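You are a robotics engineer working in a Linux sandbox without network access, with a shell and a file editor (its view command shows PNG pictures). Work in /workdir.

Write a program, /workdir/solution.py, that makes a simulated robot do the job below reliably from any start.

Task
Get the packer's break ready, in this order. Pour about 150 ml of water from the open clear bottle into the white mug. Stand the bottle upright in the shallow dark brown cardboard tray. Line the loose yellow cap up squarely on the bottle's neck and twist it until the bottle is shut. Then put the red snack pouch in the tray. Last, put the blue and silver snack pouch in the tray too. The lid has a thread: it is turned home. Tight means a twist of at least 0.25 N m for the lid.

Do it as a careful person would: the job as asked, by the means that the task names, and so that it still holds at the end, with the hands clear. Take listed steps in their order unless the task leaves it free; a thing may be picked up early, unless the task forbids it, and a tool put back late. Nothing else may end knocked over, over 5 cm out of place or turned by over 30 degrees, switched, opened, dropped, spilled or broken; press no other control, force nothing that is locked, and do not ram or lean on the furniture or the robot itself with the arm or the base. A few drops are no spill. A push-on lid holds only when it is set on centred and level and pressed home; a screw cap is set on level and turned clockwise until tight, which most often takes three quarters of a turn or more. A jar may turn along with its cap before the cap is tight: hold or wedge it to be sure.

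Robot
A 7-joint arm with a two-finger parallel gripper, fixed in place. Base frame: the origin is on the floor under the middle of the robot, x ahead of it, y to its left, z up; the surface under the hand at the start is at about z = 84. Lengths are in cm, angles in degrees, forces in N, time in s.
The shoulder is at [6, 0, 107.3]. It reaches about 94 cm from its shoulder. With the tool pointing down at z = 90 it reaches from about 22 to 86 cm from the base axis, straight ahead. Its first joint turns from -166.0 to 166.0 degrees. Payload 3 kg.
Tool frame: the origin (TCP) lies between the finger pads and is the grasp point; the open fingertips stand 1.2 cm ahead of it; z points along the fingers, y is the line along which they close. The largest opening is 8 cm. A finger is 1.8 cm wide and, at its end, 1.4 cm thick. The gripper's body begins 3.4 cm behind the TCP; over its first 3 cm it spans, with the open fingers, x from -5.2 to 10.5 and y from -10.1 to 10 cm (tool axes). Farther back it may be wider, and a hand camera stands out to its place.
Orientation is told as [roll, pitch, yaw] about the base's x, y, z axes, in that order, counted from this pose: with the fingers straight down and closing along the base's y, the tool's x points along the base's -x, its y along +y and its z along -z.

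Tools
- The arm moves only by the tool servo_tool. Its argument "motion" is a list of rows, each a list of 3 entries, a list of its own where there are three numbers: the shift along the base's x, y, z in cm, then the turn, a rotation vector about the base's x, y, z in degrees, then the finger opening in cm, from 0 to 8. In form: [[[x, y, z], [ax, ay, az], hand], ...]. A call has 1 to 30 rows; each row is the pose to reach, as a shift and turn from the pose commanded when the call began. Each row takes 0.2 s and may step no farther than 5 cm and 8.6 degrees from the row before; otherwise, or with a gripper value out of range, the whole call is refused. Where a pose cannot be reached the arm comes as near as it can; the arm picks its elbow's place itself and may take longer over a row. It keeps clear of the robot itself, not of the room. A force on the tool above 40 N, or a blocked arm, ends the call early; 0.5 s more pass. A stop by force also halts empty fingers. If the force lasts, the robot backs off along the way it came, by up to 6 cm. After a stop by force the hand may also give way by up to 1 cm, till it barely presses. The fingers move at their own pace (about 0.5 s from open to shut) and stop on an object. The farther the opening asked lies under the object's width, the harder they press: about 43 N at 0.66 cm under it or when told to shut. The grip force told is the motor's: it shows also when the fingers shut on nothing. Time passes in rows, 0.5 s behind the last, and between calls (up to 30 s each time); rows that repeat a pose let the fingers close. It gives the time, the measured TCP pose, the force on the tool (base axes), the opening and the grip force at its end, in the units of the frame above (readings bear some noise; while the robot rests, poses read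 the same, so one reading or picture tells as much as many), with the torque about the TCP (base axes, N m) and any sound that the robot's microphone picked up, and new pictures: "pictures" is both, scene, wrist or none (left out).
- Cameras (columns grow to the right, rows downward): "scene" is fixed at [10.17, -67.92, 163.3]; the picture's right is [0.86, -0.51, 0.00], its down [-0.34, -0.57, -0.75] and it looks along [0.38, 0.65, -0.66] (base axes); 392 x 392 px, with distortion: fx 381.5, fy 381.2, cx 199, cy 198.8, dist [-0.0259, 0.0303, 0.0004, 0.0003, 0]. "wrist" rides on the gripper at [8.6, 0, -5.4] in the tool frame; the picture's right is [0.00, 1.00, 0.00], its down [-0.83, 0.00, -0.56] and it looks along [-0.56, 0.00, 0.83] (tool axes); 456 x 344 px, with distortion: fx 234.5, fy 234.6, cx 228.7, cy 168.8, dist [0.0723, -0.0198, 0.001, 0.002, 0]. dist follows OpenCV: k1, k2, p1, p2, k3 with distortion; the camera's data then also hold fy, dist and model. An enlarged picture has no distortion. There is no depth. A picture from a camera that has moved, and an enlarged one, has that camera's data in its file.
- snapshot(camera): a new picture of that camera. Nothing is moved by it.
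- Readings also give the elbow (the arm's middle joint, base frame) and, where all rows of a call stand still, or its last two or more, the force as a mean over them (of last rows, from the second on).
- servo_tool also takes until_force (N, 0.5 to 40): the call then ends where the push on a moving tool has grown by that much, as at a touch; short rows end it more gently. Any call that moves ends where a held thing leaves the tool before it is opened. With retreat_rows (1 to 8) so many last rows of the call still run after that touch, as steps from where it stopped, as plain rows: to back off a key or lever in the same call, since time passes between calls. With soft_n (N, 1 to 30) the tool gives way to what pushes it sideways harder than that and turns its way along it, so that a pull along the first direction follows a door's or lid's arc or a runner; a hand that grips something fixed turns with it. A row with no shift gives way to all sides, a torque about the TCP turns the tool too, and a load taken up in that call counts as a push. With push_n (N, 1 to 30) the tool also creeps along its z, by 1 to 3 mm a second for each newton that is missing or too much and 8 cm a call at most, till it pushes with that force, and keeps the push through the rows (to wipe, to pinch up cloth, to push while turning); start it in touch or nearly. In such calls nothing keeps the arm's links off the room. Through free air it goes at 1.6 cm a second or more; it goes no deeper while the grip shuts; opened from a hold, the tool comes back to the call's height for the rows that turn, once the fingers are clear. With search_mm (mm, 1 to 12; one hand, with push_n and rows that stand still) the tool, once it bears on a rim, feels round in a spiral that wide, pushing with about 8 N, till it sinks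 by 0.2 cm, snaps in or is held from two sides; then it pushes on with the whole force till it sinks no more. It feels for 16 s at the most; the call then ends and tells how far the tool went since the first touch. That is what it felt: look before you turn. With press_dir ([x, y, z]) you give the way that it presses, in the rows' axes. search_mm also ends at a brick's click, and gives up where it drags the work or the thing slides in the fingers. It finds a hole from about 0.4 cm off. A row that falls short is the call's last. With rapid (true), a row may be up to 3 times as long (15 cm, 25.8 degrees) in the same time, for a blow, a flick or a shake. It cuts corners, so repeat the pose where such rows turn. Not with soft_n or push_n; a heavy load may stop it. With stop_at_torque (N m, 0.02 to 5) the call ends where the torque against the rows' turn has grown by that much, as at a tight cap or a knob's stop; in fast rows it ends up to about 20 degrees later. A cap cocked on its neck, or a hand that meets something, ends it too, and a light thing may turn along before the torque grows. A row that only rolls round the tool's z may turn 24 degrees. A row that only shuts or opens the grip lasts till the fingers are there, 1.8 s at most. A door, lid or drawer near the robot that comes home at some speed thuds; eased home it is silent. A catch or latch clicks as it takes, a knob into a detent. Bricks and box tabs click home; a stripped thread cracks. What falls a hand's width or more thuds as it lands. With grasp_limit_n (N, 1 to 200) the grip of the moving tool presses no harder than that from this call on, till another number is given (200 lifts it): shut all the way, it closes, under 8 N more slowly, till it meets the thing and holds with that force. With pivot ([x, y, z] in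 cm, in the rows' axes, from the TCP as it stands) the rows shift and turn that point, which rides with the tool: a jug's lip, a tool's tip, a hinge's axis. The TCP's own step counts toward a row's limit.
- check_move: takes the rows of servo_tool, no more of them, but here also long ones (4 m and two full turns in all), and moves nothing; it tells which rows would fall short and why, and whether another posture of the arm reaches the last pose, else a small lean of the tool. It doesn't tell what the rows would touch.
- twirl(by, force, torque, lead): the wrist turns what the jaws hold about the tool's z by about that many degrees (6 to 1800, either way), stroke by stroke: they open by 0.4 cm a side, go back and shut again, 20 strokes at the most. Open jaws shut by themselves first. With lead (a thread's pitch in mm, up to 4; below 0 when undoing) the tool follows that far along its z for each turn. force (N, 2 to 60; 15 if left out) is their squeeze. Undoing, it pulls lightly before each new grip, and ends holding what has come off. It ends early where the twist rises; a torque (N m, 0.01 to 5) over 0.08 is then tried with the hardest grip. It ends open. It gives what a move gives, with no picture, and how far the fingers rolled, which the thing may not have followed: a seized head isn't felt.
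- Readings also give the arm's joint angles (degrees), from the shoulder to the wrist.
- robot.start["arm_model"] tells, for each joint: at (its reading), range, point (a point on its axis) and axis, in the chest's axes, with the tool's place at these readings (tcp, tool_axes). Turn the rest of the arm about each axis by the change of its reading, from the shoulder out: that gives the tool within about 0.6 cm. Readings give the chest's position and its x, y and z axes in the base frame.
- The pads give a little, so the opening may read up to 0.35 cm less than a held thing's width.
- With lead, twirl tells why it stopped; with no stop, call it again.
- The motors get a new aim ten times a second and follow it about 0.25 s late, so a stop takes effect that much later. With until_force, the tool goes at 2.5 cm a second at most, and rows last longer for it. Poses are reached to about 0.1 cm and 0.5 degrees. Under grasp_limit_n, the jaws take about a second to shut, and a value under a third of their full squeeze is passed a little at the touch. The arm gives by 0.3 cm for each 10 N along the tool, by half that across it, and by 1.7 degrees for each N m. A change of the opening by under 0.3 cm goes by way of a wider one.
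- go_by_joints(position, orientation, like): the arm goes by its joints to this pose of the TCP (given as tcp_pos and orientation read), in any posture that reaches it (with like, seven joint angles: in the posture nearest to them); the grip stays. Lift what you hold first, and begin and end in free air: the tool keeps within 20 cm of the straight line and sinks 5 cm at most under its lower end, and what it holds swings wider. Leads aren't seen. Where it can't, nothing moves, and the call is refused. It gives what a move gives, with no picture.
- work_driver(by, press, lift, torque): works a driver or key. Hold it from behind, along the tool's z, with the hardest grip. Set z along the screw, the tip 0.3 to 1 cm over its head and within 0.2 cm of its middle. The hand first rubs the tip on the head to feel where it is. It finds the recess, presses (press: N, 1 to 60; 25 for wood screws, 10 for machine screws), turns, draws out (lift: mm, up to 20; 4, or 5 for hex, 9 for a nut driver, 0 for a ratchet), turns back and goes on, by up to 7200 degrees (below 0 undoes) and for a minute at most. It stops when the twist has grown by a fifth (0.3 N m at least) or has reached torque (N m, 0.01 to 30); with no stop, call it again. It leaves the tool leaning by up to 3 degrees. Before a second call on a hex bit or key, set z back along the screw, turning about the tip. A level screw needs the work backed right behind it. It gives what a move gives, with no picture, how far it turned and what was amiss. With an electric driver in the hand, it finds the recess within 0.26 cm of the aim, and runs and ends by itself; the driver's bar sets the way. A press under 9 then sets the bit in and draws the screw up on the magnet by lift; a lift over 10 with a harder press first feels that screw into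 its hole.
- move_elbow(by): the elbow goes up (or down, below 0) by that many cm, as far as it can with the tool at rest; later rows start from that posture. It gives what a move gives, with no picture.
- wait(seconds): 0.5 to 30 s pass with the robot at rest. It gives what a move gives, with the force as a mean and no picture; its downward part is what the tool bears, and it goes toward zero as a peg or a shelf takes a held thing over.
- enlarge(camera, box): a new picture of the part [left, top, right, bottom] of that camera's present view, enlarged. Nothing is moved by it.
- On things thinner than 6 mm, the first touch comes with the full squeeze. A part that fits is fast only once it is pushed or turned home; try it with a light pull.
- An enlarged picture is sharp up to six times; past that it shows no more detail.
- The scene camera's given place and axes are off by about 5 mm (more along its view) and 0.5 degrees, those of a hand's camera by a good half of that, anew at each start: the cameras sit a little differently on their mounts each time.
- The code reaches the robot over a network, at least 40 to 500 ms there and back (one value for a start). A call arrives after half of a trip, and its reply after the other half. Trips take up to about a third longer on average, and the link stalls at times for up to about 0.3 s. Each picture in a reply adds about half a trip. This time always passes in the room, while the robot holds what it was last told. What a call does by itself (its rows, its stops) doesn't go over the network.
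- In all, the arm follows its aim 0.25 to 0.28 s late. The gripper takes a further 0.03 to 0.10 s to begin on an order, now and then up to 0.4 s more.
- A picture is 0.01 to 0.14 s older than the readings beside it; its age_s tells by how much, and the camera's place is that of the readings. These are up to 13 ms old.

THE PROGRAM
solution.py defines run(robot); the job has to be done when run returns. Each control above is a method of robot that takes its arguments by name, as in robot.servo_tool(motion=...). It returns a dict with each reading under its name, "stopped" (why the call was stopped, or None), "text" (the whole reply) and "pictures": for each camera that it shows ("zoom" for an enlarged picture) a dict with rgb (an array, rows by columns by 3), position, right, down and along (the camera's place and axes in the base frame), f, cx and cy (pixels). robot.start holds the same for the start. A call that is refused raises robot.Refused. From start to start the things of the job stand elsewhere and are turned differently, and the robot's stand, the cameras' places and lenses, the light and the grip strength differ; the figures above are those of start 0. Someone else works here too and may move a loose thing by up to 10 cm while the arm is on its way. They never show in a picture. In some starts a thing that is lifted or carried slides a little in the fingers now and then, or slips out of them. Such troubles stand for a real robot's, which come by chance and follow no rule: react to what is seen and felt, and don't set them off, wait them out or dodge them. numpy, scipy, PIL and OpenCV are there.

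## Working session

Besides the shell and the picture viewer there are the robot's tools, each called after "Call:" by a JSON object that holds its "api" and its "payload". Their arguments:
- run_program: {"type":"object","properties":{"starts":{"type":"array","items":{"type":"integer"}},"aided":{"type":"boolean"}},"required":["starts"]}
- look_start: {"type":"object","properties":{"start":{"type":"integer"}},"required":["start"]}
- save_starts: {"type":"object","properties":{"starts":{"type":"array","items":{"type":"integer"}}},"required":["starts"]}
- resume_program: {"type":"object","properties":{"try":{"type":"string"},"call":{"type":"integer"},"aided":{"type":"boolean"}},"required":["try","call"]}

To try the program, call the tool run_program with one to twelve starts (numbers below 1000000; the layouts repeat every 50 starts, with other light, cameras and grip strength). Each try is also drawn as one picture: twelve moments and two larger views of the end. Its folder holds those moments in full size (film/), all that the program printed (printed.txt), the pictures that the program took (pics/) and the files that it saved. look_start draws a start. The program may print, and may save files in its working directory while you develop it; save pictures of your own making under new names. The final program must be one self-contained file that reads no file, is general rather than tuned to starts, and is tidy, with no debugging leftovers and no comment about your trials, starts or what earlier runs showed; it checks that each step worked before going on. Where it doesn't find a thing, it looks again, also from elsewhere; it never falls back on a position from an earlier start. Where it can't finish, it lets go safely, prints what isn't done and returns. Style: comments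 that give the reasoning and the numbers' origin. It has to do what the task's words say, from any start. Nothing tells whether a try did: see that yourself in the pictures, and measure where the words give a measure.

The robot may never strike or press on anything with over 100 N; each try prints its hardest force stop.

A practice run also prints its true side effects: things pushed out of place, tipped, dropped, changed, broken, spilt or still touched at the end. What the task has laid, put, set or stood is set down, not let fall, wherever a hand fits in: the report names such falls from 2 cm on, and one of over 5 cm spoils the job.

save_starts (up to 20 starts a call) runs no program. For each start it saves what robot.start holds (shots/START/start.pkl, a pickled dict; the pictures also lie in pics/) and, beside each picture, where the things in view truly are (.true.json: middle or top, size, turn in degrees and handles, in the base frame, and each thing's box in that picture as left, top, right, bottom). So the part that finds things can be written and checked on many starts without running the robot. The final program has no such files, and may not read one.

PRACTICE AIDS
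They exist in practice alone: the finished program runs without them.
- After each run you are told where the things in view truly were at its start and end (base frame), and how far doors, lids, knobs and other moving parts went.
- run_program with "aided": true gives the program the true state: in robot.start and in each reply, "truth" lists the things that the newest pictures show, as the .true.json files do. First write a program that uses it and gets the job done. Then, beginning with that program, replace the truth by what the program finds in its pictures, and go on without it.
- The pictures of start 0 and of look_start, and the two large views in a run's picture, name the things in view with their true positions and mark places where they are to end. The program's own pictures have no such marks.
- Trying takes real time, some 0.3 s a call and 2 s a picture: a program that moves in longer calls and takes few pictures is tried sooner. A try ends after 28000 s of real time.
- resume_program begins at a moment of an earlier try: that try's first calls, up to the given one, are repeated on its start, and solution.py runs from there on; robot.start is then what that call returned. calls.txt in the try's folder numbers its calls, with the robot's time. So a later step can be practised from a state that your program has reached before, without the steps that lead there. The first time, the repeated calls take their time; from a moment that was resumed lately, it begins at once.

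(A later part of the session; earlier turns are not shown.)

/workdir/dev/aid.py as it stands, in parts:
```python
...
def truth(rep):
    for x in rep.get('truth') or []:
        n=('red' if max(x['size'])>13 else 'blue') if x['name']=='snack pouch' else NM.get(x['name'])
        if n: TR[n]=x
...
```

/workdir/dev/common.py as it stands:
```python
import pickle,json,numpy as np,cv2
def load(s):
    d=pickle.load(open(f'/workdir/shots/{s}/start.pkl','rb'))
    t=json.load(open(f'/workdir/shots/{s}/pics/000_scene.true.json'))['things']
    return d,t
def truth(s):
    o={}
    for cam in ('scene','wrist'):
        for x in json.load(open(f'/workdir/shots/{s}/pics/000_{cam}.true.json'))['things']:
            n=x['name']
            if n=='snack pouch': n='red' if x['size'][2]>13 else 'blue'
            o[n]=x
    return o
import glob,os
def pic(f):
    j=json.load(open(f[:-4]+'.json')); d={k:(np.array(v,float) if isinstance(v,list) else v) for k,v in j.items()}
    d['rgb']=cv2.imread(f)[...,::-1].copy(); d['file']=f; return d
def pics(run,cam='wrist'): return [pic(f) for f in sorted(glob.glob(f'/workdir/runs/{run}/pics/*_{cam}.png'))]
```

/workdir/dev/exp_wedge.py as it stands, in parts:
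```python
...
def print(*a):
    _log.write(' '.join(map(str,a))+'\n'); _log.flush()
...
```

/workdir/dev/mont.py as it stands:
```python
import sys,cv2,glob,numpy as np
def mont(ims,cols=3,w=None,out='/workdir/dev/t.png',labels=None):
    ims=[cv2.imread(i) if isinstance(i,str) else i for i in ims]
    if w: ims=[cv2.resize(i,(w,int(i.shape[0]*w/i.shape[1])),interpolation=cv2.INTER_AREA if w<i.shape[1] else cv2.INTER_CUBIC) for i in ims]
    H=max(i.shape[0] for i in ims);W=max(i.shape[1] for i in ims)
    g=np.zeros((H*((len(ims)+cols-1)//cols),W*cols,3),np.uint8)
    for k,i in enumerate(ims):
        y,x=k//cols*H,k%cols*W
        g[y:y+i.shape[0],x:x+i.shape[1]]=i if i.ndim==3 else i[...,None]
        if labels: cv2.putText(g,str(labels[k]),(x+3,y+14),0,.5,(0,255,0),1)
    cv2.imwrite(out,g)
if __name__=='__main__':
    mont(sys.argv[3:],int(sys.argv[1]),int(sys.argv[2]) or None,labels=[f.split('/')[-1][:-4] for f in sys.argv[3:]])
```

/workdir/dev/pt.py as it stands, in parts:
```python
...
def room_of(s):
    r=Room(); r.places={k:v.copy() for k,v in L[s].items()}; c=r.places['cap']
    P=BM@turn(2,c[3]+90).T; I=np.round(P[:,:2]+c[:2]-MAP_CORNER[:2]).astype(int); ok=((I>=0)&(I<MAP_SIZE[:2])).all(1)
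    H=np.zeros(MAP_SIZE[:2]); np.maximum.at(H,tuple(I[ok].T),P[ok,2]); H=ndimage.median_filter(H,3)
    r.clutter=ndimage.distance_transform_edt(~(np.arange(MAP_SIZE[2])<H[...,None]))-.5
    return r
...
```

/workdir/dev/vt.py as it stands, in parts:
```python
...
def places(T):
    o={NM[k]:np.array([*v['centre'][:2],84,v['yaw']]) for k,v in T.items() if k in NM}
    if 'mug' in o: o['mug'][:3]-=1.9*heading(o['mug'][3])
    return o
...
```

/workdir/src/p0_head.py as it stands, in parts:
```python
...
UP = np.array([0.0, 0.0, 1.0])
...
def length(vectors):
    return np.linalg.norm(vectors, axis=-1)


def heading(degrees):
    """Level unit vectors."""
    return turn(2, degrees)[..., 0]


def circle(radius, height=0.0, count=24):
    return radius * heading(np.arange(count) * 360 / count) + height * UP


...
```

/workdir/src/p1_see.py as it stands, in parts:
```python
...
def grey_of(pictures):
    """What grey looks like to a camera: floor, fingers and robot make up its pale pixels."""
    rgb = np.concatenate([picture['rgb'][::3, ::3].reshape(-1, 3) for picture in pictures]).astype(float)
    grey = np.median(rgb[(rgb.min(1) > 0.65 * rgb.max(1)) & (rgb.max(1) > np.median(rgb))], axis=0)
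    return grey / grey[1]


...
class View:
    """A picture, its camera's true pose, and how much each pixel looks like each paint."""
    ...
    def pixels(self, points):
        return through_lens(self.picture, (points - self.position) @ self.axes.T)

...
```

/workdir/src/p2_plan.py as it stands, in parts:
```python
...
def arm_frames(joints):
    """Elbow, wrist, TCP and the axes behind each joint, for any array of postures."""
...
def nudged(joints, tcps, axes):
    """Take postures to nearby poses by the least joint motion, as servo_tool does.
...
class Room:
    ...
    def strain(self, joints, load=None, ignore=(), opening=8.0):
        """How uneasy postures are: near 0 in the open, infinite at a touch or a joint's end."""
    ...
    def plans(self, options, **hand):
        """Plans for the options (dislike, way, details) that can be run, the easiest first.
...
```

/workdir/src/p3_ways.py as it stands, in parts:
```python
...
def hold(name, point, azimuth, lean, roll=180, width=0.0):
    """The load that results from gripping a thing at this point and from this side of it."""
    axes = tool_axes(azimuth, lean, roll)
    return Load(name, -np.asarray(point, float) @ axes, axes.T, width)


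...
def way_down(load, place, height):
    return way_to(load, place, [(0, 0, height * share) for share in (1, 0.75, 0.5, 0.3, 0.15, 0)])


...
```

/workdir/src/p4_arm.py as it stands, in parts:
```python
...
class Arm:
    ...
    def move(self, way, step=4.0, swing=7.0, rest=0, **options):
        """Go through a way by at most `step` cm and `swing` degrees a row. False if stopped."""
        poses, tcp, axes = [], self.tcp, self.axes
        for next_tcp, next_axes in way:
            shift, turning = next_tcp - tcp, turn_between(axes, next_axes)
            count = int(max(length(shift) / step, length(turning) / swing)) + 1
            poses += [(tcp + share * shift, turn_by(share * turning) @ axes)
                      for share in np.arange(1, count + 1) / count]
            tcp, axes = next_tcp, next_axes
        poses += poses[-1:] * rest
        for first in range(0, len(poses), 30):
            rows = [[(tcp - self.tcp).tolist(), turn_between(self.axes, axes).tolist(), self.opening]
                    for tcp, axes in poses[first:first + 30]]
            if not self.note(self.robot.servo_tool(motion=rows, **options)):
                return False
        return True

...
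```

Call:
{"api": "run_program", "payload": {"starts": [30,34,25], "aided": true}}

```text
start 30: the program ran to its end; ended at 270 s after 143 calls; force stops 5, the hardest at 58 N; side effects: carton small was pushed out of place; carton huge right was changed; carton small front was changed; picture: runs/015_start30/film.png
truly, at the start (base frame, cm): water bottle middle [7.0, 41.9, 94.6], turned 29.0 degrees; mug middle [32.0, 26.1, 88.7], turned -4.0 degrees; card tray inside top [43.5, 50.4, 84.4], turned -121.0 degrees; snack pouch middle [30.2, 58.6, 91.1], turned -63.0 degrees; card tray middle [43.5, 50.4, 86.7], turned -121.0 degrees; snack pouch middle [50.2, 7.8, 89.5], turned 79.0 degrees; lid middle [15.5, 43.8, 84.6], turned -45.0 degrees
truly, at the end (base frame, cm): water bottle middle [7.0, 41.9, 94.6], turned 29.0 degrees; mug middle [32.0, 26.1, 88.7], turned -4.0 degrees; card tray inside top [43.6, 50.3, 84.4], turned -121.0 degrees; snack pouch middle [31.0, 58.5, 91.1], turned -62.0 degrees; card tray middle [43.6, 50.3, 86.7], turned -121.0 degrees; snack pouch middle [50.0, 3.8, 89.5], turned 135.0 degrees; small carton front flap middle [68.8, 23.5, 99.6], turned to 95.7 degrees (shut 0.0, open 110.0); small carton right flap middle [77.1, 16.6, 99.1], turned to 98.0 degrees (shut 0.0, open 110.0); small carton middle [75.0, 25.1, 90.2], turned -76.0 degrees; small carton left flap middle [72.8, 34.0, 99.0], turned to 108.0 degrees (shut 0.0, open 110.0)
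truly, parts that move: small carton front flap turns from 0 (shut) to 110 (open) degrees: 104 at the start, 95.7 to 104 on the way, 95.7 at the end; small carton left flap turns from 0 (shut) to 110 (open) degrees: 108 at the start, 108 to 108 on the way, 108 at the end; small carton right flap turns from 0 (shut) to 110 (open) degrees: 98 at the start, 98 to 98 on the way, 98 at the end; small carton back flap turns from 0 (shut) to 110 (open) degrees: 102 at the start, 102 to 102 on the way, 102 at the end; wide carton right flap turns from 0 (shut) to 150 (open) degrees: 226.2 at the start, 226.2 to 226.2 on the way, 226.2 at the end; huge carton right flap turns from 0 (shut) to 150 (open) degrees: 241 at the start, 241 to 256.7 on the way, 256.7 at the end; ochre carton right flap turns from 0 (shut) to 150 (open) degrees: 217.2 at the start, 217.2 to 217.2 on the way, 217.2 at the end; large carton right flap turns from 0 (shut) to 150 (open) degrees: 214.3 at the start, 214.3 to 214.3 on the way, 214.3 at the end

start 34: the program ran to its end; ended at 0 s after 0 calls; force stops 0; side effects: none; picture: runs/015_start34/film.png
truly, at the start (base frame, cm): water bottle middle [34.5, 14.1, 94.6], turned 144.0 degrees; mug middle [54.3, -16.3, 88.7], turned 89.0 degrees; card tray inside top [77.2, 1.3, 84.4], turned -176.0 degrees; snack pouch middle [58.4, 16.4, 91.1], turned 68.0 degrees; card tray middle [77.2, 1.3, 86.7], turned -176.0 degrees; snack pouch middle [33.0, -44.0, 89.5], turned -74.0 degrees; small carton left flap middle [64.5, -34.3, 99.0], turned to 108.0 degrees (shut 0.0, open 110.0); lid middle [42.0, 15.0, 84.6], turned -90.0 degrees; small carton front flap middle [57.7, -43.5, 99.5], turned to 104.0 degrees (shut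 0.0, open 110.0)
truly, at the end (base frame, cm): water bottle middle [34.5, 14.1, 94.6], turned 144.0 degrees; mug middle [54.3, -16.3, 88.7], turned 89.0 degrees; card tray inside top [77.2, 1.3, 84.4], turned -176.0 degrees; snack pouch middle [58.4, 16.4, 91.1], turned 68.0 degrees; card tray middle [77.2, 1.3, 86.7], turned -176.0 degrees; snack pouch middle [33.0, -44.0, 89.5], turned -74.0 degrees; small carton left flap middle [64.5, -34.3, 99.0], turned to 108.0 degrees (shut 0.0, open 110.0); lid middle [42.0, 15.0, 84.6], turned -90.0 degrees; small carton front flap middle [57.7, -43.5, 99.5], turned to 104.0 degrees (shut 0.0, open 110.0)
truly, parts that move: small carton left flap turns from 0 (shut) to 110 (open) degrees: 108 at the start, 108 to 108 on the way, 108 at the end; small carton front flap turns from 0 (shut) to 110 (open) degrees: 104 at the start, 104 to 104 on the way, 104 at the end

start 25: the program ran to its end; ended at 74 s after 46 calls; force stops 4, the hardest at 58 N; side effects: snack on the floor; picture: runs/015_start25/film.png
truly, at the start (base frame, cm): water bottle middle [42.4, 39.6, 94.6], turned 15.0 degrees; mug middle [49.8, 29.8, 88.7], turned 80.0 degrees; card tray inside top [70.1, 39.4, 84.4], turned -132.0 degrees; snack pouch middle [40.7, 51.9, 91.1], turned 17.0 degrees; card tray middle [70.1, 39.4, 86.7], turned -132.0 degrees; snack pouch middle [29.6, 32.8, 89.5], turned 60.0 degrees; small carton front flap middle [71.6, 17.1, 99.5], turned to 104.0 degrees (shut 0.0, open 110.0); small carton left flap middle [69.8, 28.5, 99.0], turned to 108.0 degrees (shut 0.0, open 110.0); small carton back flap middle [81.1, 26.7, 99.5], turned to 102.0 degrees (shut 0.0, open 110.0); small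 carton right flap middle [82.5, 15.8, 99.1], turned to 98.0 degrees (shut 0.0, open 110.0)
truly, at the end (base frame, cm): water bottle middle [42.4, 39.6, 94.6], turned 15.0 degrees; mug middle [49.8, 29.8, 88.7], turned 80.0 degrees; card tray inside top [70.1, 39.4, 84.4], turned -132.0 degrees; snack pouch middle [40.4, 52.4, 91.1], turned 16.0 degrees; card tray middle [70.1, 39.4, 86.7], turned -132.0 degrees; lid middle [19.1, 47.4, 84.6], turned -45.0 degrees; small carton left flap middle [69.8, 28.5, 99.0], turned to 108.0 degrees (shut 0.0, open 110.0)
truly, parts that move: small carton front flap turns from 0 (shut) to 110 (open) degrees: 104 at the start, 104 to 104 on the way, 104 at the end; small carton left flap turns from 0 (shut) to 110 (open) degrees: 108 at the start, 108 to 108 on the way, 108 at the end; small carton back flap turns from 0 (shut) to 110 (open) degrees: 102 at the start, 102 to 102 on the way, 102 at the end; small carton right flap turns from 0 (shut) to 110 (open) degrees: 98 at the start, 98 to 98 on the way, 98 at the end; huge carton right flap turns from 0 (shut) to 150 (open) degrees: 241 at the start, 241 to 241 on the way, 241 at the end; wide carton right flap turns from 0 (shut) to 150 (open) degrees: 226.2 at the start, 226.2 to 226.2 on the way, 226.2 at the end
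```

```bash
cd /workdir && cat runs/015_start30/log.txt runs/015_start25/log.txt
```

```text
blue 0 72 at g8.00 [50.2, 7.8, 89.5] y79 t0 | shut g4.73 [50.2, 7.8, 89.5] y79 t0 | lift g4.73 [50.2, 7.8, 92.6] y79 t0 | open g7.99 [50.3, 7.9, 89.5] y79 t0 | up g7.99 [50.3, 7.9, 89.5] y79 t0
red 180 72 at g7.99 [30.2, 58.6, 91.1] y-63 t0 | shut g4.01 [30.2, 58.6, 91.1] y-63 t0 | lift g4.01 [30.2, 58.7, 93.1] y-63 t0 | open g7.97 [30.2, 58.7, 91.1] y-63 t0 | up g7.97 [30.2, 58.7, 91.1] y-63 t0
blue 180 72 at g7.97 [50.3, 7.7, 89.5] y78 t0 | shut g4.72 [50.2, 7.7, 89.5] y78 t0 | lift g4.72 [50.2, 7.8, 92.4] y78 t0 | open g8.00 [50.1, 7.8, 89.5] y78 t0 | up g8.00 [50.1, 7.7, 89.5] y78 t0
blue 60 72 at g8.00 [50.0, 7.7, 89.5] y77 t0 | shut g0.68 [49.8, 4.6, 89.7] y127 t7 | lift g0.00 [49.7, 3.6, 89.5] y129 t0 | open g8.01 [49.6, 4.1, 89.5] y126 t0 | up g8.01 [49.4, 4.2, 89.5] y129 t0
red -120 72 at g8.01 [30.2, 58.7, 91.1] y-63 t0 | shut g4.71 [30.2, 58.9, 91.1] y-62 t0 | lift g4.71 [30.2, 58.6, 93.8] y-62 t2 | open g8.02 [30.3, 58.9, 91.1] y-62 t0 | up g8.02 [30.3, 58.9, 91.1] y-62 t0
blue 120 72 at g8.02 [49.4, 4.3, 89.5] y135 t0 | shut g5.17 [49.5, 4.3, 89.5] y135 t0 | lift g5.17 [49.5, 4.3, 92.5] y135 t0 | open g7.99 [49.5, 4.3, 89.5] y135 t0 | up g7.99 [49.5, 4.3, 89.5] y135 t0
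blue -60 72 at g7.99 [49.5, 4.3, 89.5] y135 t0 | shut g5.13 [49.6, 4.2, 89.5] y135 t0 | lift g5.15 [49.5, 4.5, 92.5] y135 t0 | open g8.00 [49.6, 4.4, 89.5] y135 t0 | up g8.00 [49.6, 4.4, 89.5] y135 t0
red 30 72 at g8.00 [30.9, 58.5, 91.1] y-61 t0 | shut g4.23 [30.9, 58.5, 91.1] y-61 t0 | lift g4.23 [31.0, 58.4, 94.1] y-61 t0 | open g7.99 [30.9, 58.4, 91.1] y-61 t0 | up g7.99 [31.0, 58.4, 91.1] y-61 t0
blue 30 72 at g7.99 [49.4, 4.5, 89.5] y136 t0 | shut g5.01 [49.3, 4.3, 89.5] y135 t0 | lift g5.01 [49.3, 4.3, 92.4] y135 t0 | open g7.99 [49.4, 4.3, 89.5] y135 t0 | up g7.99 [49.4, 4.3, 89.5] y135 t0
blue -150 72 at g7.99 [49.4, 4.3, 89.5] y135 t0 | shut g4.99 [49.4, 4.2, 89.5] y135 t0 | lift g4.99 [49.4, 4.2, 92.4] y135 t0 | open g8.00 [49.5, 4.3, 89.5] y135 t0 | up g8.00 [49.5, 4.3, 89.5] y135 t0
red 150 72 at g8.00 [31.0, 58.4, 91.1] y-61 t0 | shut g4.30 [31.1, 58.4, 91.1] y-62 t0 | lift g4.30 [31.1, 58.4, 94.0] y-62 t0 | open g8.01 [31.0, 58.5, 91.1] y-62 t0 | up g8.01 [31.0, 58.5, 91.1] y-62 t0
blue 150 72 at g8.01 [49.7, 3.6, 89.5] y135 t0 | shut g4.68 [49.8, 3.7, 89.5] y135 t0 | lift g4.68 [49.8, 3.7, 92.6] y135 t0 | open g7.97 [49.8, 3.8, 89.5] y135 t0 | up g7.97 [49.8, 3.7, 89.5] y135 t0
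blue -30 72 at g7.97 [49.8, 3.7, 89.5] y135 t0 | shut g4.80 [49.9, 3.8, 89.5] y135 t0 | lift g4.80 [50.0, 3.8, 92.5] y135 t0 | open g7.99 [50.0, 3.8, 89.5] y135 t0 | up g7.99 [50.0, 3.8, 89.5] y135 t0
blue 60 72 at g8.02 [29.6, 32.7, 89.5] y58 t0 | shut g0.00 [27.8, 29.0, 89.8] y103 t10 | lift g0.00 [25.3, 26.7, 89.5] y99 t0 | open g7.95 [23.5, 25.4, 89.5] y121 t4 | up g7.95 [23.6, 25.5, 89.5] y121 t2
blue 120 72 at g7.96 [28.2, 15.6, 1.9] y-81 t103 | shut g0.01 [28.2, 15.6, 1.9] y-81 t103 | lift g0.01 [28.2, 15.6, 1.9] y-81 t103 | open g7.95 [28.2, 15.6, 1.9] y-81 t103 | up g7.95 [28.2, 15.6, 1.9] y-81 t103
red -60 72 at g7.95 [40.9, 52.2, 91.1] y16 t0 | shut g5.11 [40.8, 52.2, 91.1] y16 t0 | lift g5.11 [40.9, 52.1, 94.0] y16 t0 | open g8.01 [40.9, 52.3, 91.1] y16 t0 | up g8.01 [40.9, 52.3, 91.1] y16 t0
red -30 72 at g8.01 [40.9, 52.3, 91.1] y16 t0 | shut g4.28 [40.9, 52.3, 91.1] y16 t0 | lift g4.28 [40.5, 52.3, 94.1] y16 t0 | open g8.00 [40.4, 52.4, 91.1] y16 t0 | up g8.00 [40.4, 52.4, 91.1] y16 t0
```

View /workdir/runs/015_start25/film.png

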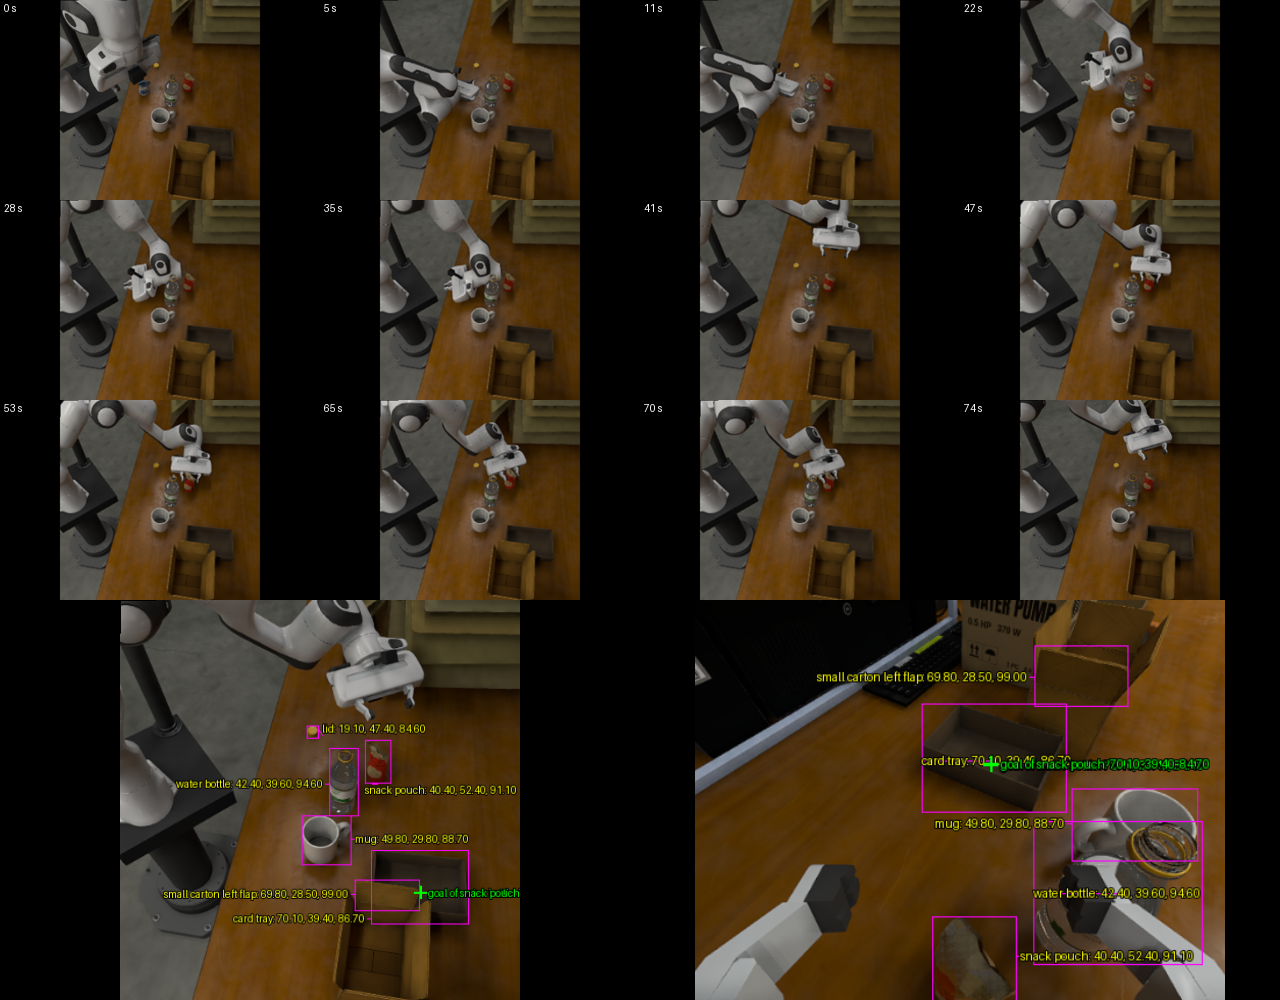

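```bash
cd /workdir && tr '\n' ';' < runs/015_start25/calls.txt | sed 's/servo_tool/s/g'; ls runs/015_start25 runs/015_start25/film
```

```text
1 2.5 s go_by_joints;2 4.0 s s;3 5.3 s s;4 9.9 s s;5 10.9 s s;6 11.7 s s;7 12.8 s s;8 13.8 s s;9 14.8 s s;10 16.0 s s;11 17.0 s s;12 19.3 s go_by_joints;13 20.5 s go_by_joints;14 21.9 s s;15 23.8 s s;16 28.4 s s;17 29.4 s s;18 30.2 s s;19 32.0 s s;20 32.9 s s;21 35.1 s s;22 36.3 s s;23 38.7 s s;24 40.1 s go_by_joints;25 41.4 s go_by_joints;26 42.8 s s;27 44.8 s s;28 47.0 s s;29 47.9 s s;30 48.7 s s;31 50.5 s s;32 51.5 s s;33 53.0 s s;34 54.0 s s;35 56.1 s s;36 57.9 s go_by_joints;37 59.3 s s;38 61.3 s s;39 63.9 s s;40 64.8 s s;41 65.6 s s;42 67.4 s s;43 68.5 s s;44 70.3 s s;45 71.3 s s;46 73.5 s s;runs/015_start25:
calls.txt
film
film.png
log.txt
pics
printed.txt
solution.py

runs/015_start25/film:
00_0s.png
01_5s.png
02_11s.png
03_22s.png
04_28s.png
05_35s.png
06_41s.png
07_47s.png
08_53s.png
09_65s.png
10_70s.png
11_74s.png
```

```bash
cd /workdir && python3 dev/mont.py 2 640 runs/015_start25/film/01_5s.png runs/015_start25/film/02_11s.png; cat > /tmp/t.py <<'EOF'
import sys; sys.path.insert(0,'/workdir/dev')
from pt import *
r=room_of(25); r.clutter[:]=99; del r.places['cap']; P=r.places['blue']; az=60
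c=np.array([-.3,0,5.0])-.5*heading(az); H=[hold('blue',c,az,l) for l in (72,85)]
p=r.plans([(0,way_down(h,P,18),h) for h in H],ignore=['blue'])[0]
q=p.joints[None]
for t,a in p.way:
    q,_=nudged(q,t[None],a[None]); print(q[0],*[x[0] for x in arm_frames(q)[:3]],r.strain(q,ignore=['blue']))
EOF
python3 /tmp/t.py
```

```text
[ 89.8 -41.4 -58.4 157.2  51.5  50.2  60.6] [ 13.  -17.7 133.8] [ 32.2  12.4 117.5] [ 29.7  32.1 107. ] [0.6]
[ 96.2 -37.6 -66.6 157.7  54.6  48.7  52.2] [ 15.3 -15.8 134.3] [ 32.7  13.  114. ] [ 29.7  32.1 102.5] [0.7]
[105.7 -33.7 -77.5 157.2  58.2  48.   43.4] [ 18.1 -13.3 134.6] [ 33.3  13.7 110.5] [29.7 32.1 98. ] [0.7]
[116.  -32.  -88.8 156.1  60.8  47.4  36.6] [ 20.7 -11.3 134.2] [ 33.9  14.3 107.5] [29.7 32.1 94.4] [0.7]
[124.3 -33.1 -97.8 155.   61.5  45.8  32.4] [ 23.  -10.4 133.2] [ 34.3  14.7 105.2] [29.7 32.1 91.7] [0.8]
[ 131.3  -36.1 -105.8  153.7   61.    43.3   29. ] [ 25.5 -10.1 131.5] [ 34.7  15.  102.7] [29.7 32.1 89. ] [1.5]
```

View /workdir/dev/t.png

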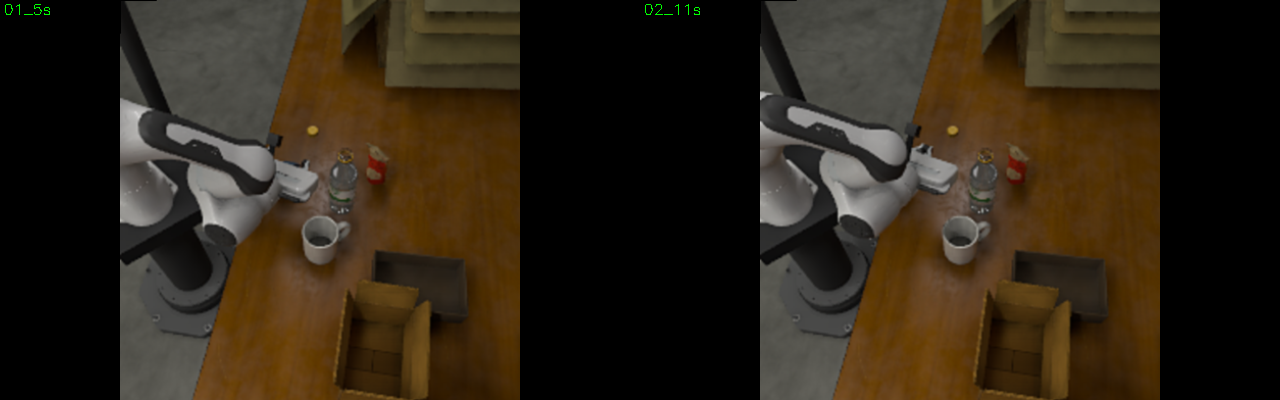

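```bash
cd /workdir
cat > /tmp/t.py <<'EOF'
import sys; sys.path.insert(0,'/workdir/dev')
from vt import *
ims=[]
for s in [0,4,7,12,16,18]:
    d,_=load(s); T=places(truth(s)); p=d['pictures']['scene']; v=View(p,grey_of([p])); b=T['bottle']
    c=v.pixels(b[:3]+11*UP); k=6; x0,y0=int(c[0]-25),int(c[1]-48)
    if x0<0 or y0<0: continue
    im=cv2.resize(p['rgb'][y0:y0+96,x0:x0+50,::-1],None,fx=k,fy=k,interpolation=cv2.INTER_CUBIC); im=cv2.convertScaleAbs(im,alpha=1.7)
    side=np.cross(b[:3]-v.position,UP); side/=length(side)
    for z in (0,10,12,14,16,18,20):
        for sg in (1,-1):
            u=(v.pixels(b[:3]+z*UP+sg*3.2*side)-[x0,y0]+.5)*k; cv2.circle(im,tuple(u.astype(int)),2,(0,255,0),-1)
    ims.append(im)
mont(ims[:4],4)
EOF
python3 /tmp/t.py
```

```text
(no output)
```

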